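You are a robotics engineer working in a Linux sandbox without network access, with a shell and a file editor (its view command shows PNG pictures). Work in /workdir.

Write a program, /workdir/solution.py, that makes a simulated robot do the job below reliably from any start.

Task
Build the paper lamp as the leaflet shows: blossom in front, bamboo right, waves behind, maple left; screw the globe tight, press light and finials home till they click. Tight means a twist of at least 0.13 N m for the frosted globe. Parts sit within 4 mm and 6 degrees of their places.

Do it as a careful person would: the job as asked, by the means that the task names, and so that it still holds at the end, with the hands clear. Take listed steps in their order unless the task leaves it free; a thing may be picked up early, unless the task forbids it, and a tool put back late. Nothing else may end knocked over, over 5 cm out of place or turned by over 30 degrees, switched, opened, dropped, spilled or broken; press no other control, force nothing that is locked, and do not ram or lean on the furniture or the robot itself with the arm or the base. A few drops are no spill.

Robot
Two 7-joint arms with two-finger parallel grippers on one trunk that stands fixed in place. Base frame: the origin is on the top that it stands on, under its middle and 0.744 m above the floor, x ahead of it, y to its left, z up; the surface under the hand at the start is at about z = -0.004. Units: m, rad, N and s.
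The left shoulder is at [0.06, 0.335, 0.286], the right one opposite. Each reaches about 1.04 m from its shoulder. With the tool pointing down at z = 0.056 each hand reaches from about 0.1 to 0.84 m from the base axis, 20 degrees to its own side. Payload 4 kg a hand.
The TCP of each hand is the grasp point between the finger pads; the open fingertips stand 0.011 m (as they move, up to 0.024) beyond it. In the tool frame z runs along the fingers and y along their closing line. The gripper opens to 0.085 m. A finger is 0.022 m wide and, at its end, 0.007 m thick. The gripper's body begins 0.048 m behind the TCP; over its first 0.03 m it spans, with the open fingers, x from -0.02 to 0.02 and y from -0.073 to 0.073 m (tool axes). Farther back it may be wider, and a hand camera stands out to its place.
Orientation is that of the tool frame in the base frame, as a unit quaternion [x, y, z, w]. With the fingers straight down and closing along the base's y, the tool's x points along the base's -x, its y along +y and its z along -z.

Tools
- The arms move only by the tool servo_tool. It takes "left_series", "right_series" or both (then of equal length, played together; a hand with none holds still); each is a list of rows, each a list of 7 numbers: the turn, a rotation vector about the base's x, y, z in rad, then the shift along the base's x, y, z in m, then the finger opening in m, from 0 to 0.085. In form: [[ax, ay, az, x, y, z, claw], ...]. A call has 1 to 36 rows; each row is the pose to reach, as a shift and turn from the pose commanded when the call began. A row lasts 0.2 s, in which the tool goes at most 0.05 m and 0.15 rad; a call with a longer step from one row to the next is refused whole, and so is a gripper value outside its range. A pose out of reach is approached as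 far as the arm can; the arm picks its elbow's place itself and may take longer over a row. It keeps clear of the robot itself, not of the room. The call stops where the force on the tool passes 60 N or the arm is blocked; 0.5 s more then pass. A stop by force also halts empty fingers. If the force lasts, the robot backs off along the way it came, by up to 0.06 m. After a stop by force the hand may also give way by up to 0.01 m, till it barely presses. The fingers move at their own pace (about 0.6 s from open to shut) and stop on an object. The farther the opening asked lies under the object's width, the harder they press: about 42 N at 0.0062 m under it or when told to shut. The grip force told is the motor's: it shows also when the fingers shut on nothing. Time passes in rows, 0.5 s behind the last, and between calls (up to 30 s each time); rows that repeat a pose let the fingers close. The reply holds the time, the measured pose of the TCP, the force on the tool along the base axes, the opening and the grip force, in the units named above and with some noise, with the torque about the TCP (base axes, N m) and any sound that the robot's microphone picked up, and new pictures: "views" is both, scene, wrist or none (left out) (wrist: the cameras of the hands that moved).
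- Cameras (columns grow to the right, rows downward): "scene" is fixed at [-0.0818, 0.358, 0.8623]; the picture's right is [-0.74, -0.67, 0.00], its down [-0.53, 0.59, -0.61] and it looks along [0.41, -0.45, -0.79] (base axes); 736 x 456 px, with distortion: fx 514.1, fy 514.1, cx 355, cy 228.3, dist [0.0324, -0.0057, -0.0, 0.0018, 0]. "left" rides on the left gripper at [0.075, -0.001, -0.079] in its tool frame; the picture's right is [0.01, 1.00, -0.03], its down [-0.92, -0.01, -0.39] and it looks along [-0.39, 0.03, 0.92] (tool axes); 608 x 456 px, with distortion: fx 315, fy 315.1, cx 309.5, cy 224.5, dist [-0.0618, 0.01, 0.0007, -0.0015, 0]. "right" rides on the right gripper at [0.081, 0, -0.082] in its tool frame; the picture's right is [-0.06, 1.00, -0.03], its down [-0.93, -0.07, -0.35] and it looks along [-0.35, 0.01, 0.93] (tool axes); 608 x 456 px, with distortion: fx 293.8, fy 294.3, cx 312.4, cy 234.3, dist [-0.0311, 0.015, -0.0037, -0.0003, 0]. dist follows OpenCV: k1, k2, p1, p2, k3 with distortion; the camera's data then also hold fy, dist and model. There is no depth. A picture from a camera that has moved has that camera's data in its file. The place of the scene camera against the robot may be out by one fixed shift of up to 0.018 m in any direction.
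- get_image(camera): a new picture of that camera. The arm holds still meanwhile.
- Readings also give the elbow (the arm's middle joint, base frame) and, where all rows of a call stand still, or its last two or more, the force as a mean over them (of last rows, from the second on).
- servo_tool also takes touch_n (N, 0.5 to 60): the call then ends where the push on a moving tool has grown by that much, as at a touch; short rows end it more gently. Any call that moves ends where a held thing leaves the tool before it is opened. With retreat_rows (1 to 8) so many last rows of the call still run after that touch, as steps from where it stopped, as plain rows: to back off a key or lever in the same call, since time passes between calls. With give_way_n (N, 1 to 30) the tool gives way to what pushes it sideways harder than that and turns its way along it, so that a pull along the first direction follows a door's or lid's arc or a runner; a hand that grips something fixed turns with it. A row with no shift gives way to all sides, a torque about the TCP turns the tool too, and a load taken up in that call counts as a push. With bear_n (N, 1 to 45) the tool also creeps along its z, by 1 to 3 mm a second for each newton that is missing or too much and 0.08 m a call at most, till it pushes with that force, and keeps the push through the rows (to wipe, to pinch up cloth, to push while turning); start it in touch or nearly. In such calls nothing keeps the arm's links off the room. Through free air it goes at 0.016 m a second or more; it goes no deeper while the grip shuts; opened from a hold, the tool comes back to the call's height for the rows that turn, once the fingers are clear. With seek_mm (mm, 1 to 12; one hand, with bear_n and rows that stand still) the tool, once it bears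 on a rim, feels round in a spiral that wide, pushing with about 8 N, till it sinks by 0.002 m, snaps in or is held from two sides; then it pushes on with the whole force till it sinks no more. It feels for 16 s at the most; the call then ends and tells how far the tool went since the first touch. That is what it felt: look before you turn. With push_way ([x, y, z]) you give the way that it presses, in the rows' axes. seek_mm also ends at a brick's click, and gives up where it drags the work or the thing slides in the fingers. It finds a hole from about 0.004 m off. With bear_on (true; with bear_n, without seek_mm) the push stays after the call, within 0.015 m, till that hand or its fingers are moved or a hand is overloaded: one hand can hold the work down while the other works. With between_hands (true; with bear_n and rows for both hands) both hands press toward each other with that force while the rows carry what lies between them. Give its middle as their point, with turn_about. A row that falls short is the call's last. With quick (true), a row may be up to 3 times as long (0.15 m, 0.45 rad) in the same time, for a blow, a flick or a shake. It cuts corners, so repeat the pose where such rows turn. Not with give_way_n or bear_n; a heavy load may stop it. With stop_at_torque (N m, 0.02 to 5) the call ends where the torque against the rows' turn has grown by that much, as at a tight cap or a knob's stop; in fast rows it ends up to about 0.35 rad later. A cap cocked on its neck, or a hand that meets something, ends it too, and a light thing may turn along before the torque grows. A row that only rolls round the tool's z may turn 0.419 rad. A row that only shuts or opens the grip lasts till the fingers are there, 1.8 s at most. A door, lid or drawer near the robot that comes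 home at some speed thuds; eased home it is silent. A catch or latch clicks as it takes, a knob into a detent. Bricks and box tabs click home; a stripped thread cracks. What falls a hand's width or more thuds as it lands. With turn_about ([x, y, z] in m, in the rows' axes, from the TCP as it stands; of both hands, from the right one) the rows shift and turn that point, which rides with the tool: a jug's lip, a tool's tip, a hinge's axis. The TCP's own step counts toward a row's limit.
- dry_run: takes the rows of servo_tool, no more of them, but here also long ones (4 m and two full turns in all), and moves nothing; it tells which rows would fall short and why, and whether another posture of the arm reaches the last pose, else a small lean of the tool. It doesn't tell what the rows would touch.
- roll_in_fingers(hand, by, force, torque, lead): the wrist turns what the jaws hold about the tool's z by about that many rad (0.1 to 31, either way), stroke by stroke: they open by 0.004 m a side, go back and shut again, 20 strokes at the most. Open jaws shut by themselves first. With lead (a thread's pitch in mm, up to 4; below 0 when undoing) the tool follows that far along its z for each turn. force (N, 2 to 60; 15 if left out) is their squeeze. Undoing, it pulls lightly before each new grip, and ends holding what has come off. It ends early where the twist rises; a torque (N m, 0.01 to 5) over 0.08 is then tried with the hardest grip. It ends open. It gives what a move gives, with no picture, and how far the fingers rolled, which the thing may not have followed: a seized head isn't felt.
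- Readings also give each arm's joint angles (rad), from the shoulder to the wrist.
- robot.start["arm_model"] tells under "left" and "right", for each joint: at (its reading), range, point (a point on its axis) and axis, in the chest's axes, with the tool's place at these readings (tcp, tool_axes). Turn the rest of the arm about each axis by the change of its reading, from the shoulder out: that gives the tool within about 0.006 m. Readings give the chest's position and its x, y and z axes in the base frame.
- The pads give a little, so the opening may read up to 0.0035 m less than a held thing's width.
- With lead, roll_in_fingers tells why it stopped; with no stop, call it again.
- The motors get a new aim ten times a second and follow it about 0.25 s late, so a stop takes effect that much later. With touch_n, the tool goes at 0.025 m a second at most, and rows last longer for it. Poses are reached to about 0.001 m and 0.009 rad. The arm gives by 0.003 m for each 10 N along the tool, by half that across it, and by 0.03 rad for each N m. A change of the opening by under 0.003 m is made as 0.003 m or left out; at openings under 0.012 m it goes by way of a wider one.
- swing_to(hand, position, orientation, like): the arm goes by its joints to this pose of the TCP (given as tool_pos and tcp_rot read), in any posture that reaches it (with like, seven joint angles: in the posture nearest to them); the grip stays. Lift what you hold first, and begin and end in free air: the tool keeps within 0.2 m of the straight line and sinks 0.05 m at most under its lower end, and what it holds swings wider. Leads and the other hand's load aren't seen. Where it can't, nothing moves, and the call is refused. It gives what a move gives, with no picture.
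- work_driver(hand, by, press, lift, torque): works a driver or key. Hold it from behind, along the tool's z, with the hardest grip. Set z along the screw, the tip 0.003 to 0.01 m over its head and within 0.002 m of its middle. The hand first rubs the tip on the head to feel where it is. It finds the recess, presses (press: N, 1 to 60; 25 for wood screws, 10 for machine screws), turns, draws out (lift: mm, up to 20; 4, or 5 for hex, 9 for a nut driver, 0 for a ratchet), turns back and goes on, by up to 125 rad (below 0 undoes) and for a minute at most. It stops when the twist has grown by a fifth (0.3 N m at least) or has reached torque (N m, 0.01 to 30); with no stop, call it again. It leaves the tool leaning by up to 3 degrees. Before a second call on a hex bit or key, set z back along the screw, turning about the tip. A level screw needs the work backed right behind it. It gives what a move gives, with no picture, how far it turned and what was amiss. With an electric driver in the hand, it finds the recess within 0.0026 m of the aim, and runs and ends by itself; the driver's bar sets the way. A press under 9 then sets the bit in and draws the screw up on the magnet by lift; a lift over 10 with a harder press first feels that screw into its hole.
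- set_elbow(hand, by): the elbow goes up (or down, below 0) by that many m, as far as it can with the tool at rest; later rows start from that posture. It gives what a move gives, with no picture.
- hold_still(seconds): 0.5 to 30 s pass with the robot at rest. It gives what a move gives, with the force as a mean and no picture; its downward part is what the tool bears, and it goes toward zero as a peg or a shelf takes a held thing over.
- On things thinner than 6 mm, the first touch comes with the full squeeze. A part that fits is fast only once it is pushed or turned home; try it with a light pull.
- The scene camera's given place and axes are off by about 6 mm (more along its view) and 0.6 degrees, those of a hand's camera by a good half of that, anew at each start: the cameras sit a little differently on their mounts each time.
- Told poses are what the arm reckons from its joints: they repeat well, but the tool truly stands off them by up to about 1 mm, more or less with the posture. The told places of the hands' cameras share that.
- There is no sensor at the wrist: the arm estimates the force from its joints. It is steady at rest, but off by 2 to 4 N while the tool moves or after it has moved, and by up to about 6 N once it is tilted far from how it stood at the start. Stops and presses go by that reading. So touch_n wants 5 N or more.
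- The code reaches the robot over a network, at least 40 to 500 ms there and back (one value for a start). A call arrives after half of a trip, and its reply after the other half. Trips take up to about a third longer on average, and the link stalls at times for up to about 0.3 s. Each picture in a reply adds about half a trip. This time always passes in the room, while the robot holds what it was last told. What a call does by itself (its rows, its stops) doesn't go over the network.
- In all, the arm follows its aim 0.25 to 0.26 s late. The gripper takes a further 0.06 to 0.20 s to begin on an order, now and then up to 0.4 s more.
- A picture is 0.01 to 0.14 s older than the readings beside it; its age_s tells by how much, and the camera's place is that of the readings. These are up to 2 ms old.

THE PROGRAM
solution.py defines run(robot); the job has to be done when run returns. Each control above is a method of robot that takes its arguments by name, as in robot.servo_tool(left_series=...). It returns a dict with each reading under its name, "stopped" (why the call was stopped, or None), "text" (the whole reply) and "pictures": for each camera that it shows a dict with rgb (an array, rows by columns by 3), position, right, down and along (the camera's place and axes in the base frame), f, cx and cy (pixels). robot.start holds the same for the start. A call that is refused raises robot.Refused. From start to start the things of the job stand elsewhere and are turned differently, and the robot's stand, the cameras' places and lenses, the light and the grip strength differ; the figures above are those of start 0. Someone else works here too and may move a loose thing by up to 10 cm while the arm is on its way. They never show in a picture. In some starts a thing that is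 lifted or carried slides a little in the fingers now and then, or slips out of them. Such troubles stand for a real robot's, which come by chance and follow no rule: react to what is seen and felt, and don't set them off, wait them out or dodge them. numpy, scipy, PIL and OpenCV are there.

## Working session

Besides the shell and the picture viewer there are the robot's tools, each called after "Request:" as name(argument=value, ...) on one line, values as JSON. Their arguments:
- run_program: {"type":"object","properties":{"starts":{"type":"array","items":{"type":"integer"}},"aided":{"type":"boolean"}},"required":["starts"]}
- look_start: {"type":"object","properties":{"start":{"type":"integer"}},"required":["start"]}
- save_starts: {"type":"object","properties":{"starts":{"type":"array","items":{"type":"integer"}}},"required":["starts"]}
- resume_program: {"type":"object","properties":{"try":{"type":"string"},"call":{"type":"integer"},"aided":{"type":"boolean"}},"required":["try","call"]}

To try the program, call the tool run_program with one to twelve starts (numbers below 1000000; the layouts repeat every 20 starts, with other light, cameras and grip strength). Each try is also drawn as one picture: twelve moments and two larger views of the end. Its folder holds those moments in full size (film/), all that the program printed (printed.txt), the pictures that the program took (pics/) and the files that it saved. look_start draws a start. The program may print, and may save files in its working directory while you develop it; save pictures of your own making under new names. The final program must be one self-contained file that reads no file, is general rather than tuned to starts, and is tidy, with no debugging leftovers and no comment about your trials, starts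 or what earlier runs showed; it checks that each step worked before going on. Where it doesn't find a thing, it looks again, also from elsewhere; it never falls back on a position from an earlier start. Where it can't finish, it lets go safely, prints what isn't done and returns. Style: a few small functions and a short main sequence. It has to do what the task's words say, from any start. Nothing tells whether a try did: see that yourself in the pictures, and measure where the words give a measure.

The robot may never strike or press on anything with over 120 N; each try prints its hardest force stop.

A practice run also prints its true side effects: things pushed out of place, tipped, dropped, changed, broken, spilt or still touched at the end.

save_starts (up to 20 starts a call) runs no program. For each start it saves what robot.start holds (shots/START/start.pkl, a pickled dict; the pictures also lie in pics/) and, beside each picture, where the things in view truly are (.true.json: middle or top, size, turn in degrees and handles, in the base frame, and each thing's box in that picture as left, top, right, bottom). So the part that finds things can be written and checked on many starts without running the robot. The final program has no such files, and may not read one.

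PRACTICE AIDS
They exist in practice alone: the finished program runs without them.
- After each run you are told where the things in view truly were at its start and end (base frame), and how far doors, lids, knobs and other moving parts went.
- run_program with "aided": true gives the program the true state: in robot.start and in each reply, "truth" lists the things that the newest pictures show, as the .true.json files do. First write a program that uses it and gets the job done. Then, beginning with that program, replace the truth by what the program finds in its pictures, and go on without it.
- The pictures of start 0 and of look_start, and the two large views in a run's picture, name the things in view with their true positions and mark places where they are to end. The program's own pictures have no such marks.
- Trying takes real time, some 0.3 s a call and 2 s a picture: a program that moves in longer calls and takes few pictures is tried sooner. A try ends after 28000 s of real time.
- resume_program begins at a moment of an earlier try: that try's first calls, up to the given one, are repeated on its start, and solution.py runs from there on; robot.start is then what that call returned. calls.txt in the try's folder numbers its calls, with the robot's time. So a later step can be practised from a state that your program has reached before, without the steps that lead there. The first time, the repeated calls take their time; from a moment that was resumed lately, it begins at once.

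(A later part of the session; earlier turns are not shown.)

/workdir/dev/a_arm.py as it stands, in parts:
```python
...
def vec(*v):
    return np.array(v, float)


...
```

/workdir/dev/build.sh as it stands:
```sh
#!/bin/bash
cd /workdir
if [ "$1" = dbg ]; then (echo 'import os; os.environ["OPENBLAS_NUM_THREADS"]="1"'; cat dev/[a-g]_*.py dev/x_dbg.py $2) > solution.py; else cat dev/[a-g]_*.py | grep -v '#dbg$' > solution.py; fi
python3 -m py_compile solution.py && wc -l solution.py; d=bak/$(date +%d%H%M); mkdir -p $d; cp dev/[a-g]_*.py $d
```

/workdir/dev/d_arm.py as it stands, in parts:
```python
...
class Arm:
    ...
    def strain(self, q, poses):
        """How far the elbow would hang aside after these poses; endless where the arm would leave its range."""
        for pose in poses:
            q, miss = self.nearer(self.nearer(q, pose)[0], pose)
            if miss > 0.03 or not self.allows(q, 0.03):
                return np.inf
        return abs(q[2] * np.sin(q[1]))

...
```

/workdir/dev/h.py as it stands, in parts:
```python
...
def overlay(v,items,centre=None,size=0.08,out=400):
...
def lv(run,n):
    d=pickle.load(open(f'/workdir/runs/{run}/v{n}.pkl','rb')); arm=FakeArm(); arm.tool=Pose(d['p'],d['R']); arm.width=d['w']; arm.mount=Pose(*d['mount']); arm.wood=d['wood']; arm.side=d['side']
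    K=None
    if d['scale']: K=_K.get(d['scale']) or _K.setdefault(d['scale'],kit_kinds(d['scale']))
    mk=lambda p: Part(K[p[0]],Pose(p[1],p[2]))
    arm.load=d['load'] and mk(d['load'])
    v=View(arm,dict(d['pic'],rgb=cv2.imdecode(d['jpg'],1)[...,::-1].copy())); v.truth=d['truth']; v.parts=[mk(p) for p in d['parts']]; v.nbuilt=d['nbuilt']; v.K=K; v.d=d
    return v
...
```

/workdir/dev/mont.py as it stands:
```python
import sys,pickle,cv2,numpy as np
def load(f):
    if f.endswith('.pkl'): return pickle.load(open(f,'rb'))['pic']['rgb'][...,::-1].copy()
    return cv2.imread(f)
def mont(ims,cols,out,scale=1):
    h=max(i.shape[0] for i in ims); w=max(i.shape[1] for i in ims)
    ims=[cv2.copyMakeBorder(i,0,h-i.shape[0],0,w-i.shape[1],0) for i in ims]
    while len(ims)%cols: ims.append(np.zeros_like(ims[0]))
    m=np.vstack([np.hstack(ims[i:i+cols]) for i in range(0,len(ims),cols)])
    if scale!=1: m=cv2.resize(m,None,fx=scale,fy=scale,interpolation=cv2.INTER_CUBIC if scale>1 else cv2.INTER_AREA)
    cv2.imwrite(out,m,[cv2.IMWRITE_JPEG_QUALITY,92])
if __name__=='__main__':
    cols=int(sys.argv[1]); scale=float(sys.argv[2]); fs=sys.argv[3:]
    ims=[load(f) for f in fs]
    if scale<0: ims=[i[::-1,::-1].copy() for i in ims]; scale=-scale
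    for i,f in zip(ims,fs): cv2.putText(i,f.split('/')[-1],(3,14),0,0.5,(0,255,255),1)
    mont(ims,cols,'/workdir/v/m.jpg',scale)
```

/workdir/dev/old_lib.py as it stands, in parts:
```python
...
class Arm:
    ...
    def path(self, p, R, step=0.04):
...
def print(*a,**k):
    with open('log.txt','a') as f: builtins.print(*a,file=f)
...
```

```bash
cd /workdir/dev && cat > /tmp/a.py <<'E'
from h import *
for r,ns in (('021_start213',(155,156,157)),('021_start214',(162,163)),('021_start219',(28,))):
    for n in ns:
        v=lv(r,n); print(r,n,v.tool.p*1000,v.tool.R[:,2],v.d['q'])
E
python3 /tmp/a.py 2>&1 || PYTHONPATH=. python3 /tmp/a.py; grep -n '   >' ../runs/021_start213/log.txt | tail -5 | cut -c1-400; grep -n '   >' ../runs/021_start219/log.txt | tail -5 | cut -c1-400; python3 -c "
import pickle;s=pickle.load(open('/workdir/shots/0/start.pkl','rb'));print(s['arm_model']['right']);print(s.keys())"
```

```text
Traceback (most recent call last):
  File "/tmp/a.py", line 1, in <module>
    from h import *
ModuleNotFoundError: No module named 'h'
275:1181 #131    > l [0.264 0.144 0.225] F [-0.5 2.3 0.4] stopped in row 6 (left hand): the force on the tool changed by as much as was asked; the commanded pose now lies on the row's line, as far along as the tool got
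289:1224 #138    > l [0.308 0.083 0.205] F [-1.1 2.3 2.2] heard: snap|stopped in row 5 (left hand): the force on the tool changed by as much as was asked; the commanded pose now lies on the row's line, as far along as the tool got
306:1276 #145    > l [0.325 0.187 0.205] F [-0.1 1.0 1.9] heard: snap|stopped in row 4 (left hand): the force on the tool changed by as much as was asked; the commanded pose now lies on the row's line, as far along as the tool got
321:1320 #152    > l [0.202 0.100 0.204] F [1.4 1.7 0.3] heard: snap|stopped in row 5 (left hand): the force on the tool changed by as much as was asked; the commanded pose now lies on the row's line, as far along as the tool got
347:1381 #160    > r [0.196 0.309 0.319] F [1.0 -0.3 -0.2] the left upper arm leant on something, up to 29 N
30:118 #20    > l [0.419 0.030 0.037] F [0.9 0.6 0.8] stopped in row 20 (left hand): the force on the tool changed by as much as was asked; the commanded pose now lies on the row's line, as far along as the tool got
40:169 #25    > l [0.290 -0.029 0.057] F [-0.3 -1.4 -0.1] stopped in row 5 (left hand): the force on the tool changed by as much as was asked; the commanded pose now lies on the row's line, as far along as the tool got
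43:173 #25    > l [0.290 -0.029 0.051] F [-3.5 7.5 34.1] heard: snap
{'at': [-0.36757, 0.43773, -0.8978, 1.39993, 0.34034, 1.46468, 2.62288], 'range': [[-3.05433, 3.05433], [-2.19911, 2.19911], [-3.05433, 3.05433], [0.03491, 2.53073], [-3.05433, 3.05433], [-2.04204, 2.04204], [-3.05433, 3.05433]], 'point': [[0.06, -0.33, -0.1283], [0.0581, -0.335, 0.0], [0.139, -0.373, 0.1906], [0.2195, -0.3997, 0.3832], [0.3966, -0.2916, 0.3632], [0.488, -0.2392, 0.3519], [0.4879, -0.2392, 0.1844]], 'axis': [[0.0, 0.0, 1.0], [0.3594, 0.9332, 0.0], [-0.3956, 0.1524, -0.9057], [-0.4369, 0.8362, 0.3315], [-0.8633, -0.4933, 0.1064], [-0.4961, 0.8682, -0.0005], [0.0001, 0.0007, 1.0]], 'slides': [False, False, False, False, False, False, False], 'tcp': [0.4879, -0.2392, 0.0424], 'tool_axes': [[-1.0, -0.0004, 0.0001], [-0.0004, 1.0, -0.0007], [-0.0001, -0.0007, -1.0]]}
dict_keys(['stopped', 'text', 'time', 'left_tool_pos', 'left_tcp_rot', 'left_ft_force', 'left_moment', 'left_grip_width', 'left_finger_force', 'left_joint angles', 'left_elbow', 'right_tool_pos', 'right_tcp_rot', 'right_ft_force', 'right_moment', 'right_grip_width', 'right_finger_force', 'right_joint angles', 'right_elbow', 'chest position', 'chest axes', 'pictures', 'arm_model'])Traceback (most recent call last):
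  File "/tmp/a.py", line 1, in <module>
    from h import *
  File "/workdir/dev/h.py", line 4, in <module>
    for _f in sorted(glob.glob('/workdir/dev/[a-g]_*.py')): exec(compile(open(_f).read(),_f,'exec'))
                                                            ~~~~^^^^^^^^^^^^^^^^^^^^^^^^^^^^^^^^^^^^
  File "/workdir/dev/a_arm.py", line 7, in <module>
    import cv2
ModuleNotFoundError: No module named 'cv2'
```

View /workdir/runs/021_start219/film.png

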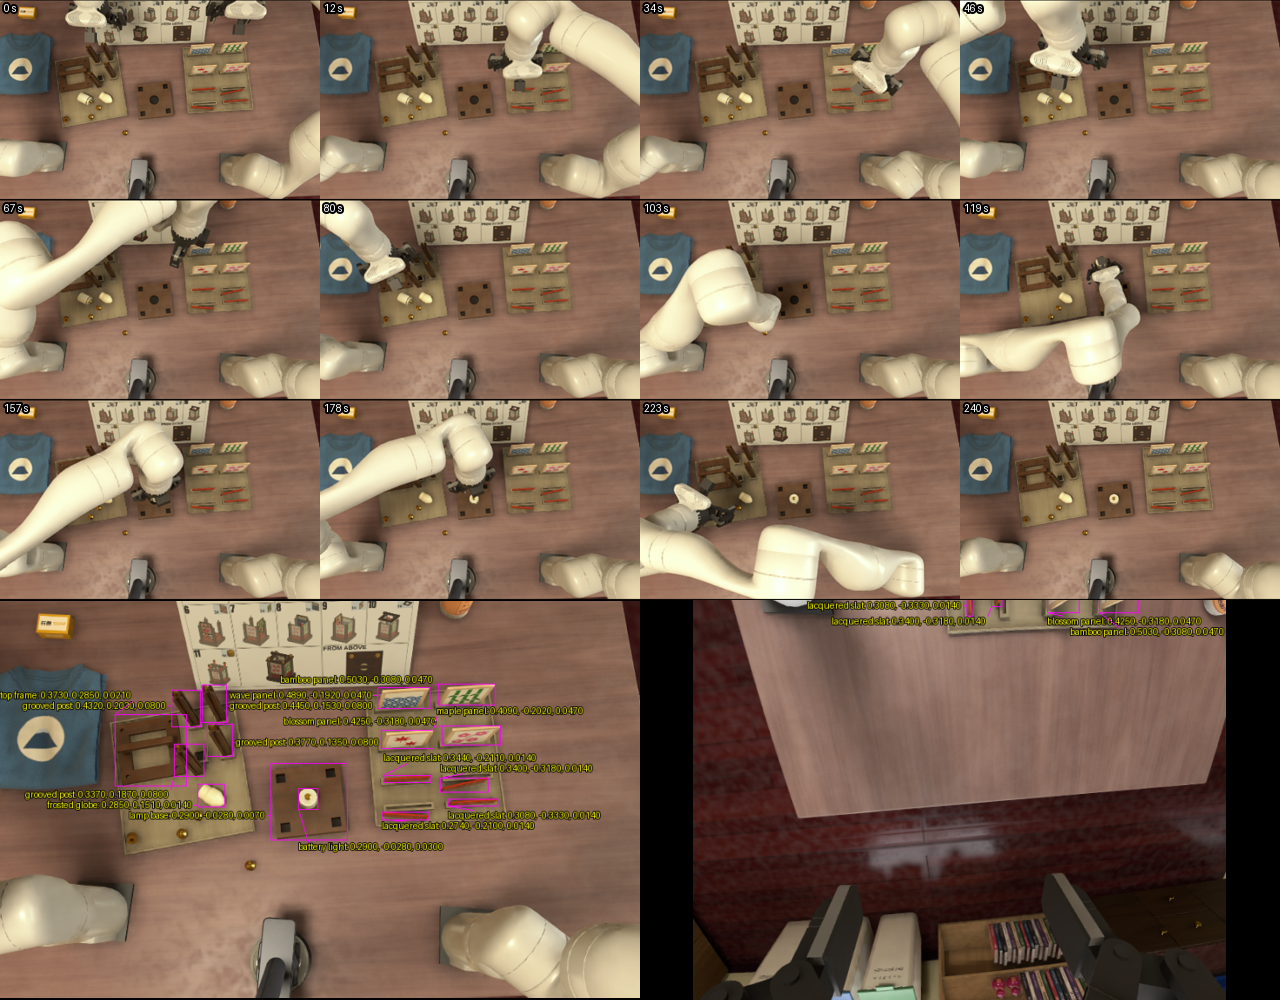

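```bash
cd /workdir/dev && cat > t_tmp.py <<'E'
from h import *
for r,ns in (('021_start213',(155,156,157)),('021_start214',(162,163)),('021_start219',(28,))):
    for n in ns:
        v=lv(r,n); print(r,n,v.tool.p*1000,v.tool.R[:,2],v.tool.R[:,0],v.d['q'])
E
python3 t_tmp.py; grep -h 'leant\|blocked\|itself' ../runs/0*/log.txt | cut -c1-200 | head; cat ../runs/021_start213/printed.txt | tail; ls ../runs/021_start213/film; sed -n 88,112p ../runs/021_start219/calls.txt
```

```text
021_start213 155 [212.7 310.1 263.4] [-0.01  0.   -1.  ] [0.03 1.   0.  ] [ 1.34  0.97  0.04  0.44 -0.05  1.73  0.22]
021_start213 156 [210.9 310.2 261.9] [ 0. -0. -1.] [0.03 1.   0.  ] [ 1.35  0.97  0.05  0.45 -0.04  1.72  0.21]
021_start213 157 [211.5 310.1 261.5] [ 0. -0. -1.] [ 0.04  1.   -0.  ] [ 1.35  0.97  0.05  0.45 -0.04  1.72  0.21]
021_start214 162 [223.4 337.6 243.7] [ 0.    0.14 -0.99] [0.06 0.99 0.14] [ 1.31  0.91  0.    0.64 -0.03  1.46  0.2 ]
021_start214 163 [223.6 337.9 243.7] [ 0.01  0.13 -0.99] [0.06 0.99 0.13] [ 1.32  0.92  0.    0.63 -0.02  1.47  0.19]
021_start219 28 [202.1 136.2 235. ] [ 0.44 -0.23 -0.87] [ 0.77 -0.39  0.5 ] [ 1.56  0.63  0.01  1.35  0.46  1.43 -2.15]
544 #58    > r [0.301 -0.212 0.355] F [2.7 2.7 -1.8] stops so far: 1|stopped in row 3 (right hand): the arm was blocked; the commanded pose is now the measured one
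840 #101    > l [0.246 -0.151 0.409] F [4.5 -0.3 -3.3] the right upper arm leant on something, up to 4 N
842 #101    > l [0.246 -0.149 0.358] F [5.6 1.2 -0.7] the right upper arm leant on something, up to 8 N
844 #102    > l [0.198 -0.157 0.178] F [-5.3 -1.9 7.0] the right upper arm leant on something, up to 13 N|heard: thud, thud
1381 #160    > r [0.196 0.309 0.319] F [1.0 -0.3 -0.2] the left upper arm leant on something, up to 29 N
Stopped: the right hand did not get where it should. Not done: finial (3)
00_0s.png
01_46s.png
02_86s.png
03_137s.png
04_213s.png
05_302s.png
06_440s.png
07_613s.png
08_843s.png
09_1048s.png
10_1231s.png
11_1394s.png
88 179.3 s get_image
89 181.6 s servo_tool
90 182.9 s servo_tool
91 194.8 s swing_to
92 196.2 s servo_tool
93 197.5 s servo_tool
94 211.3 s swing_to
95 212.7 s servo_tool
96 212.9 s get_image
97 214.0 s servo_tool
98 215.7 s servo_tool
99 217.4 s servo_tool
100 219.1 s servo_tool
101 220.9 s servo_tool
102 222.6 s servo_tool
103 224.1 s servo_tool
104 225.1 s servo_tool
105 238.3 s swing_to
106 239.8 s servo_tool
```

View /workdir/runs/021_start213/film.png

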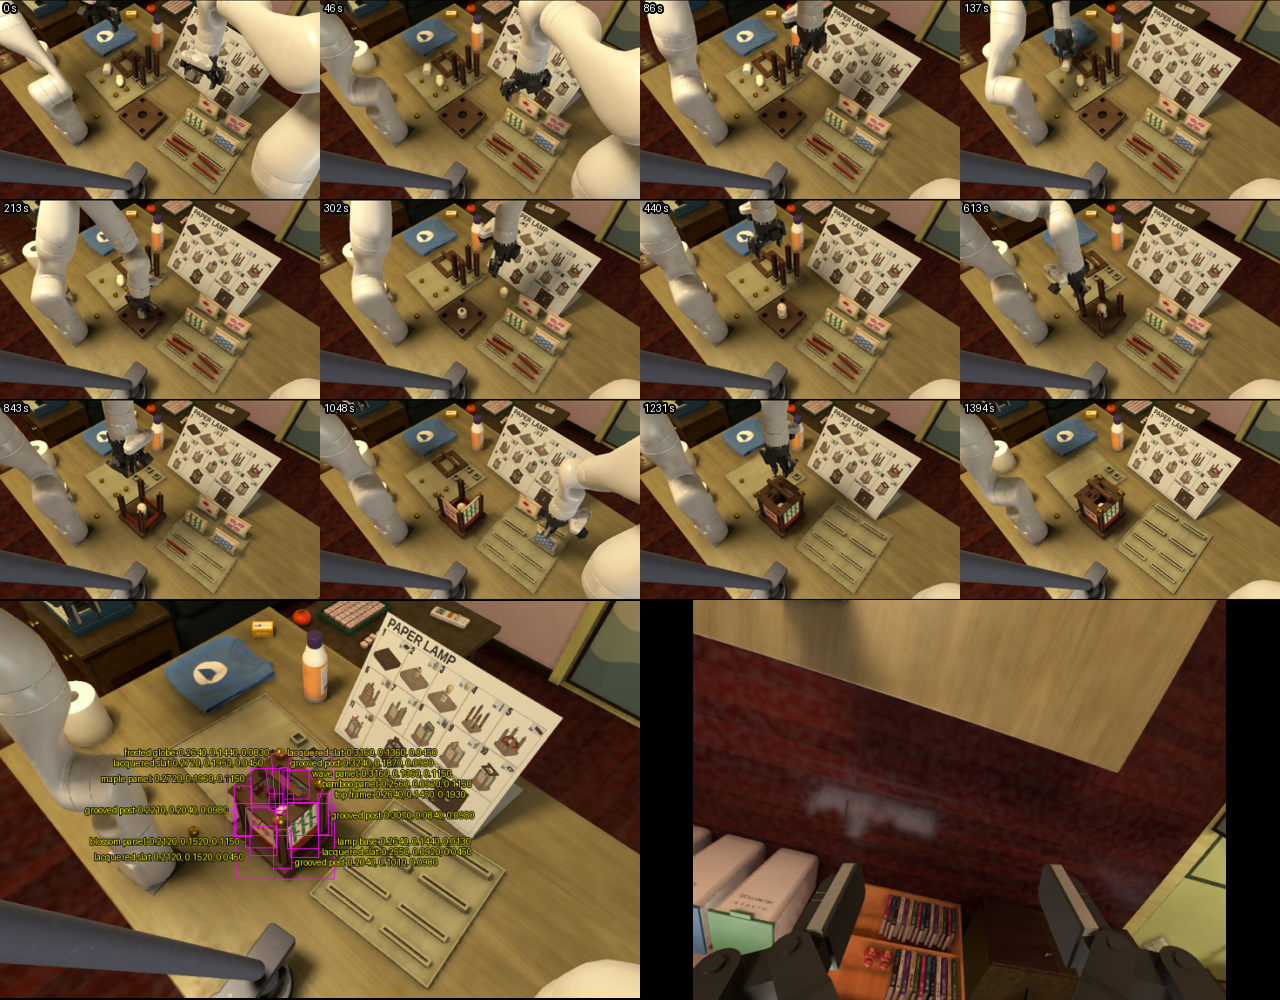

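```bash
cd /workdir
for s in 208 209; do echo == $s; dev/lg 021/$s | awk "/STEP \('globe'/,/STEP \('post', 1/" | cut -c1-260 | head -42; done
```

```text
== 208
130 #21 STEP ('globe', 0)
130 #21 PLAN globe [.379 -.057 .016] 133.300 right [.5 .0 -.9] .000 -> [.464 -.276 -.000]
133 #21 swing [1.1 1.1 .1 .0 -.1 2.0 -1.7] [-.8 .0 .0 1.5 -.0 1.7 2.5]
148 #21 swing [.2 -.0 1.0 1.5 .0 1.7 2.5] [1.4 .9 .0 1.1 .6 2.0 -2.6]
166 #23 refit globe .611 [.5 .8 -.1] .612 [.6 .7 -.2] False err[-1.6 .9 2.6] tilt92
168 #24 refit globe .517 [1.0 .8 -.3] .524 [1.1 .8 -.6] False err[-1.1 1.0 2.4] tilt92
178 #24 swing [1.3 .7 .2 1.3 .6 1.9 -2.3] [.4 .5 .0 1.3 .4 1.7 .7]
190 #25   load globe [-.180 .000 .684] err[1.0 2.8 .9] tilt3
195 #25    > r [.467 -.269 .030] F [1.3 .1 .2] TOUCH
199 #25 PLAN globe [.464 -.276 .018] 1.980 right [.0 .0 -1.0] .000 -> [.327 -.196 .050]
206 #26 swing [-.3 .3 -.8 1.6 .3 1.3 3.0] [.0 .3 .0 1.6 .0 1.3 -2.8]
224 #27 refit globe .741 [-1.0 -1.8 -.3] .746 [-1.0 -1.8 -.6] True err[-1.7 .4 .9]
227 #28 refit globe .720 [-1.1 -1.9 -.6] .727 [-.9 -1.9 -1.1] True err[-1.7 .3 .6]
241 #29   base .672 [-.6 -.8 -.0] err[-1.0 .1 1.6]
243 #30   base .649 [.042 .035 -.092] err[-1.0 .2 1.5]
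243 #30   load globe [.0 .0 1.0] err[-.4 .3 1.2]
247 #30   sink [-.1 -.0 -5.6]
310 #30    > r [.325 -.198 .085] F [.5 .3 -1.3] fingers rolled: 14.992|strokes: 6
337 #30    > r [.325 -.197 .084] F [-.9 -.4 .0] fingers rolled: 2.88|strokes: 4|stopped: the twist at the wrist rose to the torque asked for
344 #30   twist 8 .390
344 #30   globe [-.6 -.1 1.2]
350 #32   base .277 [.121 .260 -.007] err[.1 .4 1.5]
350 #32 BUILT globe [.641 .566 .310 .250] [-.271 -.356 -.208] err[.1 .4 1.2] cpu 20.460
350 #32 STATE 17 call 118
350 #32 STEP ('post', 0)
350 #32 PLAN post [.426 -.065 .080] 2.006 right [.0 .0 -1.0] .000 -> [.386 -.224 .007]
353 #33 swing [1.2 .3 .6 1.6 -.2 1.3 -2.0] [.6 .5 .0 1.3 -.0 1.4 -2.0]
357 #34 refit post .531 [1.4 -1.1 -.2] .537 [1.4 -1.1 -.5] True err[-.5 -.2 1.6]
359 #35 refit post .554 [1.3 -1.1 -.1] .573 [1.3 -1.1 -.4] True err[-.7 -.1 1.7]
373 #36   base .341 [-.652 .606 .002] err[-.5 1.0 1.5]
375 #37   base .305 [.176 -.448 -.003] err[-.3 .6 1.5]
375 #37   load post [-1.0 .0 2.0] err[-.3 -.2 1.6] tilt1
378 #37    > r [.386 -.223 .154] F [.100 -.100 .300] TOUCH
378 #37   sink [.6 .2 -1.5]
395 #37    > r [.387 -.224 .154] F [-1.2 .9 9.7] went: [.0006, -.0003, .0]
395 #37   sink [.7 .5 -1.5]
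412 #37    > r [.389 -.218 .154] F [-2.9 1.7 7.4] went: [.0017, .0057, .0]
412 #37   sink [2.0 5.8 -1.7]
412 #37 RETRY the post did not go in
415 #38   base .327 [-.7 .9 .0] err[-1.1 1.5 1.5]
417 #39   base .309 [.452 -.625 -.009] err[-.6 .8 1.5]
417 #39   load post [.000 .000 .000] err[-.9 .8 -1.1]
== 209
156 #23 STEP ('globe', 0)
156 #23 PLAN globe [.289 .150 .013] 21.631 right [-.9 .0 -.5] .000 -> [.446 -.084 -.003]
160 #23 swing [1.2 .6 .0 .7 -.0 1.8 -1.4] [-.8 .0 .0 1.5 .0 1.7 2.5]
175 #23 swing [.0 -.0 .8 1.5 .0 1.7 2.5] [1.3 .9 .0 .7 .3 1.9 .7]
182 #24 refit globe .470 [2.0 2.8 -.0] .470 [2.1 2.8 -.1] False err[-.7 1.3 .6] tilt92
185 #25 refit globe .371 [1.8 2.8 -.2] .266 [1.8 2.7 -.4] False err[-.9 1.3 .5] tilt92
198 #25 swing [1.4 .9 .5 .5 .0 2.0 .9] [1.2 .1 .0 2.3 1.5 .9 -2.3]
212 #26   load globe [1.4 .0 .4] err[-3.5 .5 .1] tilt2
217 #26    > r [.434 -.084 .022] F [.0 -.3 1.4] TOUCH
222 #26 PLAN globe [.446 -.084 .015] 2.154 right [.0 .0 -1.0] .000 -> [.255 -.103 .047]
224 #26 swing [.2 .6 -1.4 2.3 1.7 1.6 -2.4] [.5 .3 .0 1.6 -.0 1.3 1.8]
241 #28 refit globe .614 [3.2 .2 -.2] .617 [3.3 .2 -.5] True err[.552 .572 .146]
244 #29 refit globe .573 [2.9 .1 -.2] .587 [3.0 .1 -.4] True err[.256 .507 .166]
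259 #30   base .657 [.2 1.0 .0] err[.463 .479 -.273]
261 #31   base .658 [.059 -.324 -.046] err[.522 .154 -.319]
261 #31   load globe [-.5 .0 2.5] err[.6 .4 2.5]
266 #31   sink [-.1 -.7 -6.0]
330 #31    > r [.254 -.104 .085] F [-1.9 -.3 -.2] fingers rolled: 14.992|strokes: 6
357 #31    > r [.254 -.104 .085] F [-1.8 .3 1.2] fingers rolled: 3.526|strokes: 3|stopped: the twist at the wrist rose to the torque asked for
365 #31   twist 8 .270
365 #31   globe [-.9 -.2 .6]
372 #32 swing [2.3 .4 1.9 2.0 -.4 1.3 -2.7] [.6 .0 .0 1.9 -.0 1.2 -3.0]
379 #33   base .274 [-.501 -.030 .002] err[1.0 .1 -.3]
379 #33 BUILT globe [.634 .627 .338 .180] [-.383 -.418 .215] err[1.0 .1 -.3] cpu 19.448
379 #33 STATE 17 call 126
379 #33 STEP ('post', 0)
379 #33 PLAN post [.378 .068 .078] 1.861 left [.0 .0 -1.0] .000 -> [.300 -.152 .004]
384 #33 swing [.8 -.0 .2 1.6 .0 1.6 -3.0] [-.8 .0 .0 1.5 .0 1.7 2.5]
408 #34 swing [.2 .2 -.7 1.7 .2 1.3 .8] [.6 .4 .0 1.4 .0 1.3 1.1]
412 #35 refit post .507 [-.393 .058 .029] .505 [-.405 .047 .023] True err[-.2 -.3 .7]
415 #36 refit post .508 [-.320 .031 .499] .511 [-.4 .0 .7] True err[-.1 -.4 1.2]
434 #37   base .313 [-.8 1.0 -.0] err[.3 1.1 -.3]
436 #38   base .295 [-.000 -.489 -.001] err[.258 .607 -.318]
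436 #38   load post [.498 .000 .502] err[-.1 .2 .8]
441 #38    > l [.297 -.154 .152] F [.5 -1.3 -.2] TOUCH
441 #38   sink [-.0 -.0 .9]
458 #38    > l [.297 -.155 .152] F [1.5 1.3 8.1] went: [.0005, -.0009, .0]
458 #38   sink [1.5 -1.3 .8]
475 #38    > l [.299 -.149 .152] F [-3.3 -1.3 8.2] went: [.0021, .0061, .0001]
475 #38   sink [2.9 3.7 1.0]
475 #38 RETRY the post did not go in
479 #38 swing [.9 .6 -.4 .8 .3 1.8 2.0] [1.1 .7 .0 .6 .0 1.9 2.2]
```

```bash
cd /workdir && for s in 206 212 213 214 215 216 217 218; do echo == $s; grep -h 'rolled\|twist' runs/021_start$s/log.txt | cut -c1-220; done; cat dev/t_plan.py; cat dev/ed.py; cat dev/res.sh
```

```text
== 206
380 #40    > l [0.285 0.010 0.094] F [-0.500 -0.500 0.400] fingers rolled: 14.992|strokes: 6
418 #40    > l [0.284 0.011 0.093] F [-0.6 0.1 1.0] fingers rolled: 7.994|strokes: 4
424 #40   twist 8 0.150
431 #40   twist 22 0.210
== 212
291 #28    > r [0.294 -0.076 0.089] F [2.7 -0.5 0.8] fingers rolled: 14.992|strokes: 6
316 #28    > r [0.294 -0.076 0.089] F [1.5 -0.4 -1.2] fingers rolled: 1.239|strokes: 3|stopped: the twist at the wrist rose to the torque asked for
324 #28   twist 8 0.500
== 213
392 #36    > l [0.265 0.144 0.100] F [0.9 0.4 -0.6] fingers rolled: 14.992|strokes: 6
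409 #36    > l [0.264 0.143 0.100] F [1.0 1.4 1.4] fingers rolled: 1.71|strokes: 3|stopped: the twist at the wrist rose to the torque asked for
416 #36   twist 8 0.220
== 214
317 #39    > l [0.316 0.037 0.089] F [0.6 -0.7 1.9] fingers rolled: 14.992|strokes: 6
344 #39    > l [0.316 0.035 0.088] F [-0.6 0.3 0.7] fingers rolled: 2.845|strokes: 4|stopped: the twist at the wrist rose to the torque asked for
351 #39   twist 8 0.230
== 215
351 #36    > r [0.379 -0.113 0.089] F [1.0 -0.2 -0.1] fingers rolled: 14.992|strokes: 6
411 #36    > r [0.378 -0.113 0.088] F [0.8 1.6 -0.7] fingers rolled: 7.994|strokes: 6
418 #36   twist 8 0.160
424 #36   twist 22 0.200
== 216
454 #43    > l [0.278 -0.068 0.100] F [0.7 -0.3 -0.5] fingers rolled: 14.992|strokes: 6
495 #43    > l [0.278 -0.068 0.100] F [0.9 -1.7 -0.6] fingers rolled: 5.986|strokes: 5|stopped: the twist at the wrist rose to the torque asked for
503 #43   twist 8 0.580
== 217
407 #40    > r [0.295 -0.083 0.091] F [-0.7 -1.5 0.0] fingers rolled: 14.992|strokes: 6
467 #40    > r [0.297 -0.082 0.091] F [-0.6 -0.5 0.9] fingers rolled: 7.679|strokes: 7
474 #40   twist 8 0.140
481 #40   twist 22 0.210
== 218
302 #36    > r [0.332 -0.077 0.100] F [1.1 1.5 0.0] fingers rolled: 14.992|strokes: 6
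348 #36    > r [0.334 -0.076 0.098] F [0.200 -0.400 0.300] fingers rolled: 7.994|strokes: 4
354 #36   twist 8 0.080
361 #36   twist 22 0.160
368 #36   twist 36 0.070
409 #36    > r [0.334 -0.077 0.099] F [1.3 0.0 0.1] fingers rolled: 7.994|strokes: 4
416 #36   twist 8 0.140
423 #36   twist 22 0.280
exec(open('/workdir/dev/h.py').read())
cv2.setNumThreads(1)
log=lambda *a:0; dbg_read=log; dbg_err=log
class Rb: start=pickle.load(open('/workdir/shots/0/start.pkl','rb'))
ims=[]
for d in SETS[int(sys.argv[1])::int(sys.argv[2])]:
    B=Bench(Rb); VS=[]
    for side in 'lr':
        arm,b,s,V=all_views(d,side); B.kinds=kit_kinds(s); B.scale=s; B.base=Part(B.kinds['base'],b)
        B.loose+=[Part(B.kinds[k],Pose(p,R)) for k,p,R in pickle.load(open(f'{d}/{side}_found.cache','rb')) if k!='base']
        VS+=[v for n,v in V.items() if n[:3] in('ove','cal','tra')]
    for v in VS: B.note_grain(v)
    cv2.fillConvexPoly(B.area, footprint(np.concatenate([part.pose(part.shape.corners[0]) for part in B.others()])), 1)
    hard,soft=B.heights(); im=np.dstack([np.clip(B.grain[...,0]/(B.grain[...,1]+.1)*600,0,255),np.clip((soft-b.p[2]),0,1)**.5*400,np.clip((hard-b.p[2]),0,1)**.5*560]).astype(np.uint8)
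    for sp in B.free_spots(soft,0.02): cv2.circle(im,tuple(map(int,cells(sp)[::-1])),4,(255,255,255))
    ims.append(cv2.resize(im[120:420,150:650][::-1,::-1],None,fx=.85,fy=.85,interpolation=cv2.INTER_AREA))
    out=d[-3:]; t0=time.time()
    for name,goals in (('light',[(0,0,10,0)]),('globe',[(0,0,56,0)]),('post',[(50*x,50*y,10,0) for x,y in CORNERS]),('slat',[(-50,0,100,1),(0,-50,100,0),(50,0,100,1),(0,50,100,0)]),('panel',[(-50,0,70,1),(0,-50,70,0),(50,0,70,1),(0,50,70,0)]),('frame',[(0,0,163,1)]),('finial',[(50*x,50*y,171,0) for x,y in CORNERS])):
        out+=' '+name[:3]
        for g,p in zip(goals,[p for p in B.loose if p.kind.name==name]):
            goal=b@Pose(B.mm(*g[:3]),turn(UP*g[3]*np.pi/2)); out+=' '
            for _ in range(3):
                c,arm,grip,now,then=plan_next(B,p,goal)
                if arm is None: out+='XXX'; break
                final=length(then.p-goal.p)<1e-6; out+='E'*int(grip.cost==6); grip=grip.tool
                out+=f"{arm.side[0]}{np.degrees(np.arccos(min(1,-(now@grip).R[2,2]))):.0f}:{c:.0f}"; p.pose=then
                if final: break
                out+='>'
            B.loose.remove(p); B.built[id(p)]=p
    print(out,f'{time.time()-t0:.0f}s',flush=True)
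mont(ims,3,f'/workdir/v/m{sys.argv[1]}.jpg')
import re
class F:
    def __init__(s,f): s.f='/workdir/dev/'+f; s.t=open(s.f).read()
    def __enter__(s): return s
    def __exit__(s,e,*a):
        if not e: open(s.f,'w').write(s.t.rstrip('\n')+'\n')
    def rep(s,a,b,n=1):
        assert s.t.count(a)>=1 and (n==0 or s.t.count(a)==n),(s.t.count(a),a)
        s.t=s.t.replace(a,b)
    def fn(s,name,new):
        m=re.search(r'^( *)def '+name+r'\(.*\n(?:\1 +.*\n|\n)*',s.t+'\n',re.M); assert m,name
        tail=re.search(r'\n*\Z',m.group(0)).group(0)
        s.t=s.t[:m.start()]+(new.strip('\n')+tail if new else '')+s.t[m.end():]
#!/bin/bash
# res.sh run/start stepsleft [extra.py] : debug build that resumes from that state; prints the call number
d=/workdir/runs/${1/\//_start}
python3 - <<P > /tmp/res.py
import base64,pickle,sys
print("RESUME =",[base64.b64encode(open("$d/"+f,"rb").read()) for f in ("state$2.pkl","maps.npz")])
print("call",pickle.load(open("$d/state$2.pkl","rb"))["calls"],file=sys.stderr)
P
[ -n "$3" ] && cat $3 >> /tmp/res.py
/workdir/dev/build.sh dbg /tmp/res.py
```

```bash
cd /workdir && dev/lg 021/211 'notice|MISHAP|PLAN|refit|BUILT' | cut -c1-200 | sed -n 1,90p; cat dev/sv.py
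```

```text
61 #8 notice panel [.373 -.522 .051] True .636 err[-.1 .5 1.1]
61 #8 notice panel [.368 -.404 .051] True .460 err[-.6 -.5 .9] tilt2
61 #8 notice panel [.451 -.402 .051] True .659 err[-.1 -.4 .9]
61 #8 notice panel [.454 -.520 .051] True .557 err[-.4 .2 .9]
61 #8 notice slat [.236 -.423 .018] True .603 err[-.249 .102 -.443]
61 #8 notice slat [.239 -.530 .018] True .539 err[-.013 .259 -.412]
61 #8 notice slat [.304 -.406 .018] True .661 err[-.337 .040 -.383]
61 #8 notice slat [.285 -.536 .018] True .569 err[-.3 .9 -.4]
97 #14 notice post [.446 -.045 .085] True .674 err[-.7 -.2 1.1]
97 #14 notice post [.349 -.014 .085] True .547 err[.2 -.2 1.4]
97 #14 notice post [.375 -.049 .085] True .640 err[-.6 .1 1.0]
97 #14 notice post [.443 .007 .085] True .598 err[-.5 -.2 1.4]
97 #14 notice frame [.402 .099 .025] True .487 err[-.5 -.7 1.1]
97 #14 notice globe [.297 .026 .019] False .637 err[-.7 -.3 1.3] tilt92
97 #14 notice light [.529 -.167 .020] False .210 err[228.5 -279.3 -10.1]
97 #14 notice finial [.413 -.014 .014] True .475 -
97 #14 notice finial [.280 -.014 .014] True .558 -
97 #14 notice finial [.229 .075 .014] True .638 -
97 #14 notice finial [.068 -.082 .009] True .611 -
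97 #14 PLAN light [.529 -.167 .020] 19.408 right [.7 .0 -.7] .000 -> [.116 -.168 .003]
121 #16 refit light .073 [7.0 -1.9 6.0] .083 [43.8 -27.7 .0] False err[235.5 -281.2 -4.1]
121 #16 MISHAP the light was not where it had been
197 #28 notice light [.534 -.185 .014] False .275 err[233.1 -297.0 -16.1]
197 #28 PLAN light [.534 -.185 .014] 19.286 right [-.9 .0 -.5] .000 -> [.420 -.242 .003]
225 #30 refit light .185 [5.5 11.2 -6.1] .150 [15.9 -35.5 .0] False err[238.6 -285.7 -22.2]
228 #31 refit light .139 [5.6 10.8 -6.1] .100 [16.3 -13.4 -.0] False err[238.7 -286.1 -22.2]
232 #31 MISHAP the fingers met something beside the light
301 #43 notice light [.433 .312 .020] False .196 err[131.7 200.2 -9.8]
301 #43 PLAN light [.433 .312 .020] 28.935 left [.6 .0 -.8] .000 -> [.420 -.242 .003]
308 #45 refit light .130 [3.8 -.7 -.0] .119 [-21.7 -41.5 -.0] False err[135.5 199.5 -9.8]
314 #46 refit light .133 [4.7 .8 -6.0] .135 [-14.4 35.7 -.0] False err[136.4 201.0 -15.7]
323 #46 MISHAP the fingers missed the light
407 #58 notice light [.323 .150 .020] False .199 err[22.2 38.0 -10.0]
407 #58 PLAN light [.323 .150 .020] 32.003 left [.0 1.0 -.0] 6 -> [.106 -.193 .020]
422 #60 refit light .200 [-6.5 -1.3 -6.1] .399 [-22.5 -37.6 9.9] True err[15.7 36.7 -16.2]
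422 #60 MISHAP the light lies differently
422 #60 PLAN light [.301 .112 .030] 1.654 left [.0 .0 -1.0] .000 -> [.257 -.203 .011]
431 #62 refit light .246 [.429 -.238 -.054] .153 [.423 -.226 -.127] True err[.150 .136 -.199]
434 #63 refit light .246 [.565 -.339 -.151] .101 [14.5 36.6 -.0] True err[.286 .035 -.296]
463 #67 BUILT light [.551 .482 .337 .326] [.012 .002 -.244] err[-.532 .200 .502] cpu 32.433
463 #67 PLAN globe [.297 .026 .019] 27.908 left [1.0 .0 -.0] .000 -> [.467 -.123 .019]
470 #69 refit globe .610 [2.2 1.0 -.1] .612 [2.2 1.0 -.2] False err[-.5 -.3 1.2] tilt92
472 #70 refit globe .426 [2.2 .9 -.1] .260 [2.2 .9 -.2] False err[18.5 -69.3 -.8] tilt117
472 #70 MISHAP the globe was not where it had been
515 #78 notice globe [.440 .314 .019] False .510 err[170.9 210.3 .7] tilt92
515 #78 PLAN globe [.440 .314 .019] 29.672 left [.5 .0 -.9] .000 -> [.420 -.242 .003]
524 #80 refit globe .348 [.7 1.3 -.0] .218 [.8 -4.2 .0] False err[171.6 211.6 .7] tilt92
527 #81 refit globe .308 [.8 1.0 .0] .283 [.8 3.5 -.0] False err[171.7 211.3 .7] tilt92
535 #81 MISHAP the fingers missed the globe
566 #85 notice globe [.440 .318 .019] False .371 err[171.1 213.6 .7] tilt92
566 #85 PLAN globe [.440 .318 .019] 36.217 left [-.9 .0 -.5] .000 -> [.116 -.168 .003]
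576 #87 refit globe .345 [-.8 -7.8 -6.1] .325 [-1.3 -12.1 -6.1] False err[170.4 205.8 -5.4] tilt92
579 #88 refit globe .297 [-1.1 -8.5 -6.1] .287 [-.8 -8.6 -.1] False err[170.0 205.1 -5.4] tilt92
579 #88 MISHAP the globe lies differently
579 #88 PLAN globe [.439 .309 .013] 42.555 left [.5 .0 -.9] .000 -> [.420 -.242 .003]
598 #90 refit globe .441 [2.3 1.7 -.0] .441 [2.4 2.4 -.0] False err[172.3 206.8 -5.4] tilt92
601 #91 refit globe .387 [2.1 1.5 .0] .379 [2.0 5.8 .1] False err[172.1 206.7 -5.4] tilt92
610 #91 MISHAP the fingers missed the globe
626 #95 notice globe [.324 .146 .018] False .344 err[54.9 42.3 .5] tilt92
626 #95 PLAN globe [.324 .146 .018] 32.951 left [.0 1.0 -.0] 6 -> [.467 -.123 .019]
639 #97 refit globe .347 [-6.4 -3.8 .0] .351 [-13.6 3.9 -6.2] False err[48.5 38.5 .5] tilt92
642 #98 refit globe .268 [-4.8 -4.9 -6.1] .149 [-13.6 3.4 -6.2] False err[50.1 37.3 -5.6] tilt92
650 #98 MISHAP the fingers missed the globe
664 #102 notice globe [.390 .308 .019] False .331 err[121.1 204.3 1.1] tilt92
664 #102 PLAN globe [.390 .308 .019] 42.266 left [1.0 .0 -.0] .000 -> [.467 -.123 .019]
673 #104 refit globe .276 [.4 -2.4 -.0] .345 [-1.7 20.6 -.0] False err[121.4 201.9 1.1] tilt92
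673 #104 MISHAP the globe lies differently
# sv.py cols out run:n[:size[:what]] ...   what: load | part index | none ; size 0 = whole picture; trailing ! = no overlay
from h import *
cols,out=map(int,sys.argv[1:3]); ims=[]; run=None
for a in sys.argv[3:]:
    bare=a.endswith('!'); p=a.rstrip('!').split(':'); run=p[0].replace('/','_start') or run; v=lv(run,int(p[1])); size=float(p[2]) if len(p)>2 else 0
    items=[] if bare else [(q.shape,q.pose) for q in v.parts]+[(q.shape,q.pose,(255,0,255)) for q in v.load]
    c=None
    if size:
        c=v.tool(UP*0.015)
        if len(p)>3: c=v.parts[int(p[3])].middle if p[3].lstrip('-').isdigit() else vec(*map(float,p[3].split(',')))
    im=overlay(v,items,c,size,out)
    if not size and out!=456: im=cv2.resize(im,(out*4//3,out),interpolation=cv2.INTER_AREA)
    cv2.putText(im,f'{run[9:]}:{p[1]}',(3,12),0,0.4,(0,255,255),1); ims.append(im)
mont(ims,cols,'/workdir/v/m.jpg')
```

```bash
cd /workdir/dev && python3 sv.py 2 456 021/211:9 021/211:14 021/211:15 021/211:16
```

```text
(no output)
```

View /workdir/v/m.jpg

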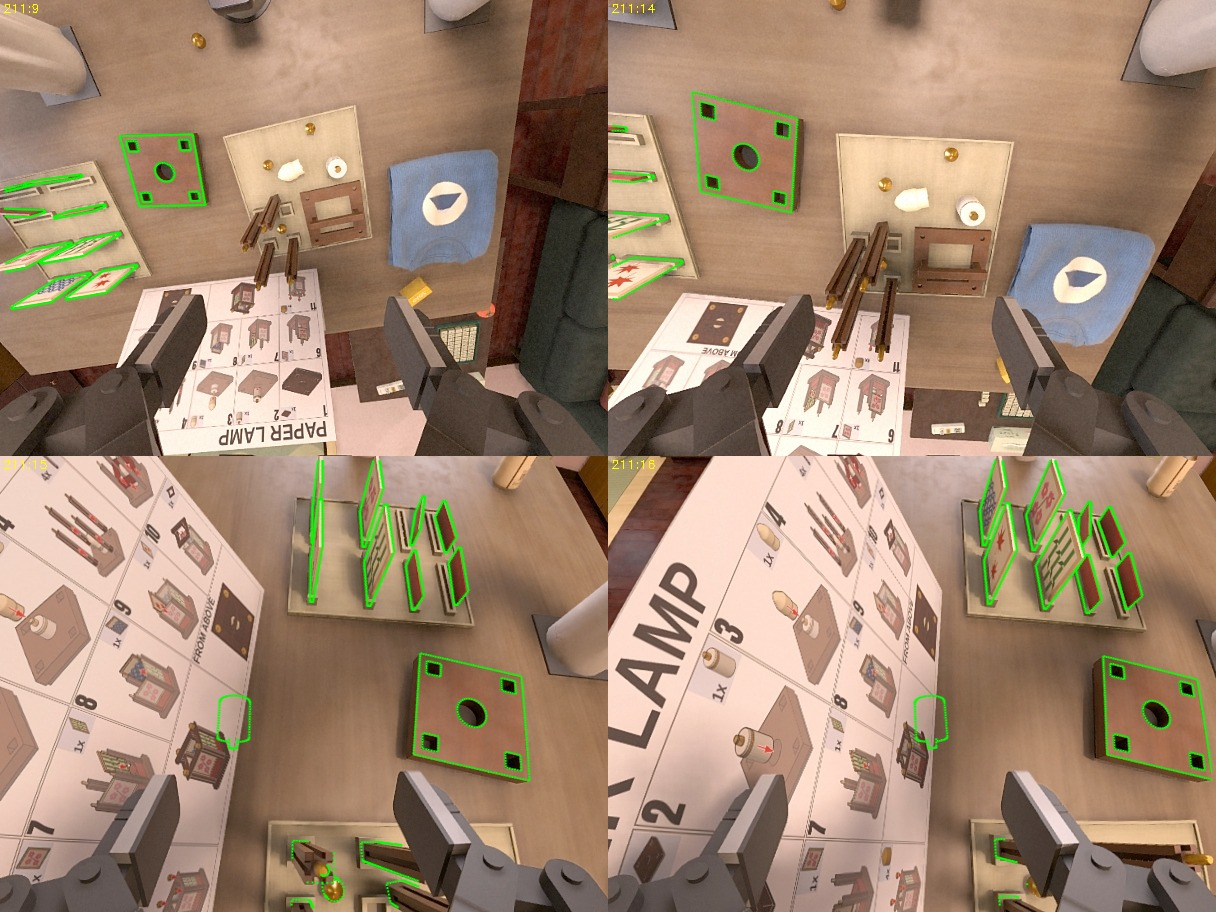

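```bash
cd /workdir/dev && ls -d ../runs/01[278]* ../runs/021* | xargs -n1 basename | tr '\n' ' '; cat t_conf.py; cat t_find.py; cat >> h.py <<'E'
def survey_views(run,side='left'):
    out=[]
    for n in range(1,19):
        if not os.path.exists(f'/workdir/runs/{run}/v{n}.pkl'): break
        v=lv(run,n)
        if any(p.kind.name=='post' for p in v.parts): break
        out.append(v)
    n=len(out)+1; first=lv(run,n); own=next((w for w in (lv(run,k) for k in range(n,n+150) if os.path.exists(f'/workdir/runs/{run}/v{k}.pkl')) if w.arm.side==side),None)
    if own is None: return None,None
    vs=[v for v in out if v.arm.side==side]
    for v in vs: v.arm.mount,v.arm.wood=own.arm.mount,own.arm.wood
    return vs,first
RUNS=[os.path.basename(d) for d in sorted(glob.glob('/workdir/runs/01[78]*')+glob.glob('/workdir/runs/02[1-9]*')) if os.path.exists(d+'/v17.pkl') and os.path.exists(d+'/v1.pkl')]
E
cat > t_tmp.py <<'E'
from h import *
ims=[]
for run in RUNS:
    vs,f=survey_views(run)
    if vs is None: continue
    T=[t for v in vs for t in v.truth if 'light' in t['name']][0]; G=[t for v in vs for t in v.truth if 'globe' in t['name']][0]
    c=(vec(*T['centre'])+G['centre'])/2
    v=vs[-1]; im=overlay(v,[],c,0.2,180); im=(255*(im/255.)**(1/.7)).astype(np.uint8); cv2.putText(im,f'{run[9:]} {v.level:.2f}',(3,12),0,0.4,(0,0,255),1); ims.append(im)
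mont(ims,7,'/workdir/v/m.jpg')
E
python3 t_tmp.py
```

```text
012_start0 012_start104 017_start0 017_start1 017_start10 017_start104 017_start3 017_start5 017_start6 017_start7 018_start10 018_start104 018_start11 018_start2 018_start3 018_start4 018_start5 018_start7 018_start8 018_start9 021_start206 021_start208 021_start209 021_start211 021_start212 021_start213 021_start214 021_start215 021_start216 021_start217 021_start218 021_start219 # survey views of a run -> find errors
from h import *
for run in sys.argv[1:]:
    run=run.replace('/','_start'); V=[lv(run,n) for n in range(1,17)]
    for side,names in (('right',("panel","slat")),('left',("post","frame","globe","light","finial"))):
        vs=[v for v in V if v.arm.side==side]
        for v in vs: v.arm=vs[-1].arm
        K=vs[-1].K; base=vs[-1].parts[0]; T=true_parts(vs); others=[base]; t0=time.time(); out=''
        grid=ground(base.pose.p+(0.04,0.23*(1 if side=='left' else -1),0),(0.28,0.27),CELL,base.pose.p[2]+TRAY)
        for name in names:
            for _ in range(K[name].count):
                p=find(K[name],vs,grid,others); others.append(p); c=[t for t in T if t[0]==name]; out+=f' {name[:2]}{p.score*100:.0f}'
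                if c and name!='finial':
                    t=min(c,key=lambda t:length(p.middle-t[2]['centre'])); e=length(p.middle-t[2]['centre'])*1000
                    a=wrap(np.degrees(np.arctan2(p.pose.R[1,0],p.pose.R[0,0]))-t[2]['yaw'],90) if K[name].period else 0
                    if e>1.8 or abs(a)>3: out+=f'(!{e:.1f},{a:.0f})'
        print(run,out,'%.0fs'%(time.time()-t0))
exec(open('/workdir/dev/h.py').read())
cv2.setNumThreads(1)
for d in SETS[int(sys.argv[1])::int(sys.argv[2])]:
  line=d[-3:]; t0=time.time()
  for side in 'lr':
    arm,b,s,V=all_views(d,side); K=kit_kinds(s); TP=true_parts(V.values())
    vs=[v for n,v in V.items() if n[:3] in('ove','cal','tra')]; set_wood(arm,vs,b,s)
    others=[Part(K['base'],b)]; grid=ground(b.p[:2]+[0.04,0.23*(1 if side=='l' else -1)],(0.28,0.27),0.002,b.p[2]+0.006)
    for n,k in K.items():
        if n in('base','pin') or (side=='r')!=(n in('panel','slat')): continue
        for i in range(k.count): others.append(find(k,vs,grid,others))
        F=others[-k.count:]; x=find(k,vs,grid,others)
        T=[t for _,_,t in TP if n in t['name']]
        err=[min(length(p.middle-t['centre']) for p in F)*1000 for t in T]
        line+=f" {n[:3]} {min(p.score for p in F):.2f}{'L'*sum(not p.upright for p in F)}/{x.score:.2f} e{max(err,default=0):.1f}"
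        if 0:
            for t in sorted(T,key=lambda t:t['name']):
                p=min(F,key=lambda p:length(p.middle-t['centre'])); i=ink(p,vs,[o for o in others if o is not p]); line+=f" {t['name'][:2]}{np.degrees(np.arctan2(i[1],i[0])):.0f}:{length(i):.2f}"
    pickle.dump([(p.kind.name,p.pose.p,p.pose.R) for p in others],open(f'{d}/{side}_found.cache','wb'))
  print(line.replace('0.','.'),f'{time.time()-t0:.0f}s',flush=True)
```

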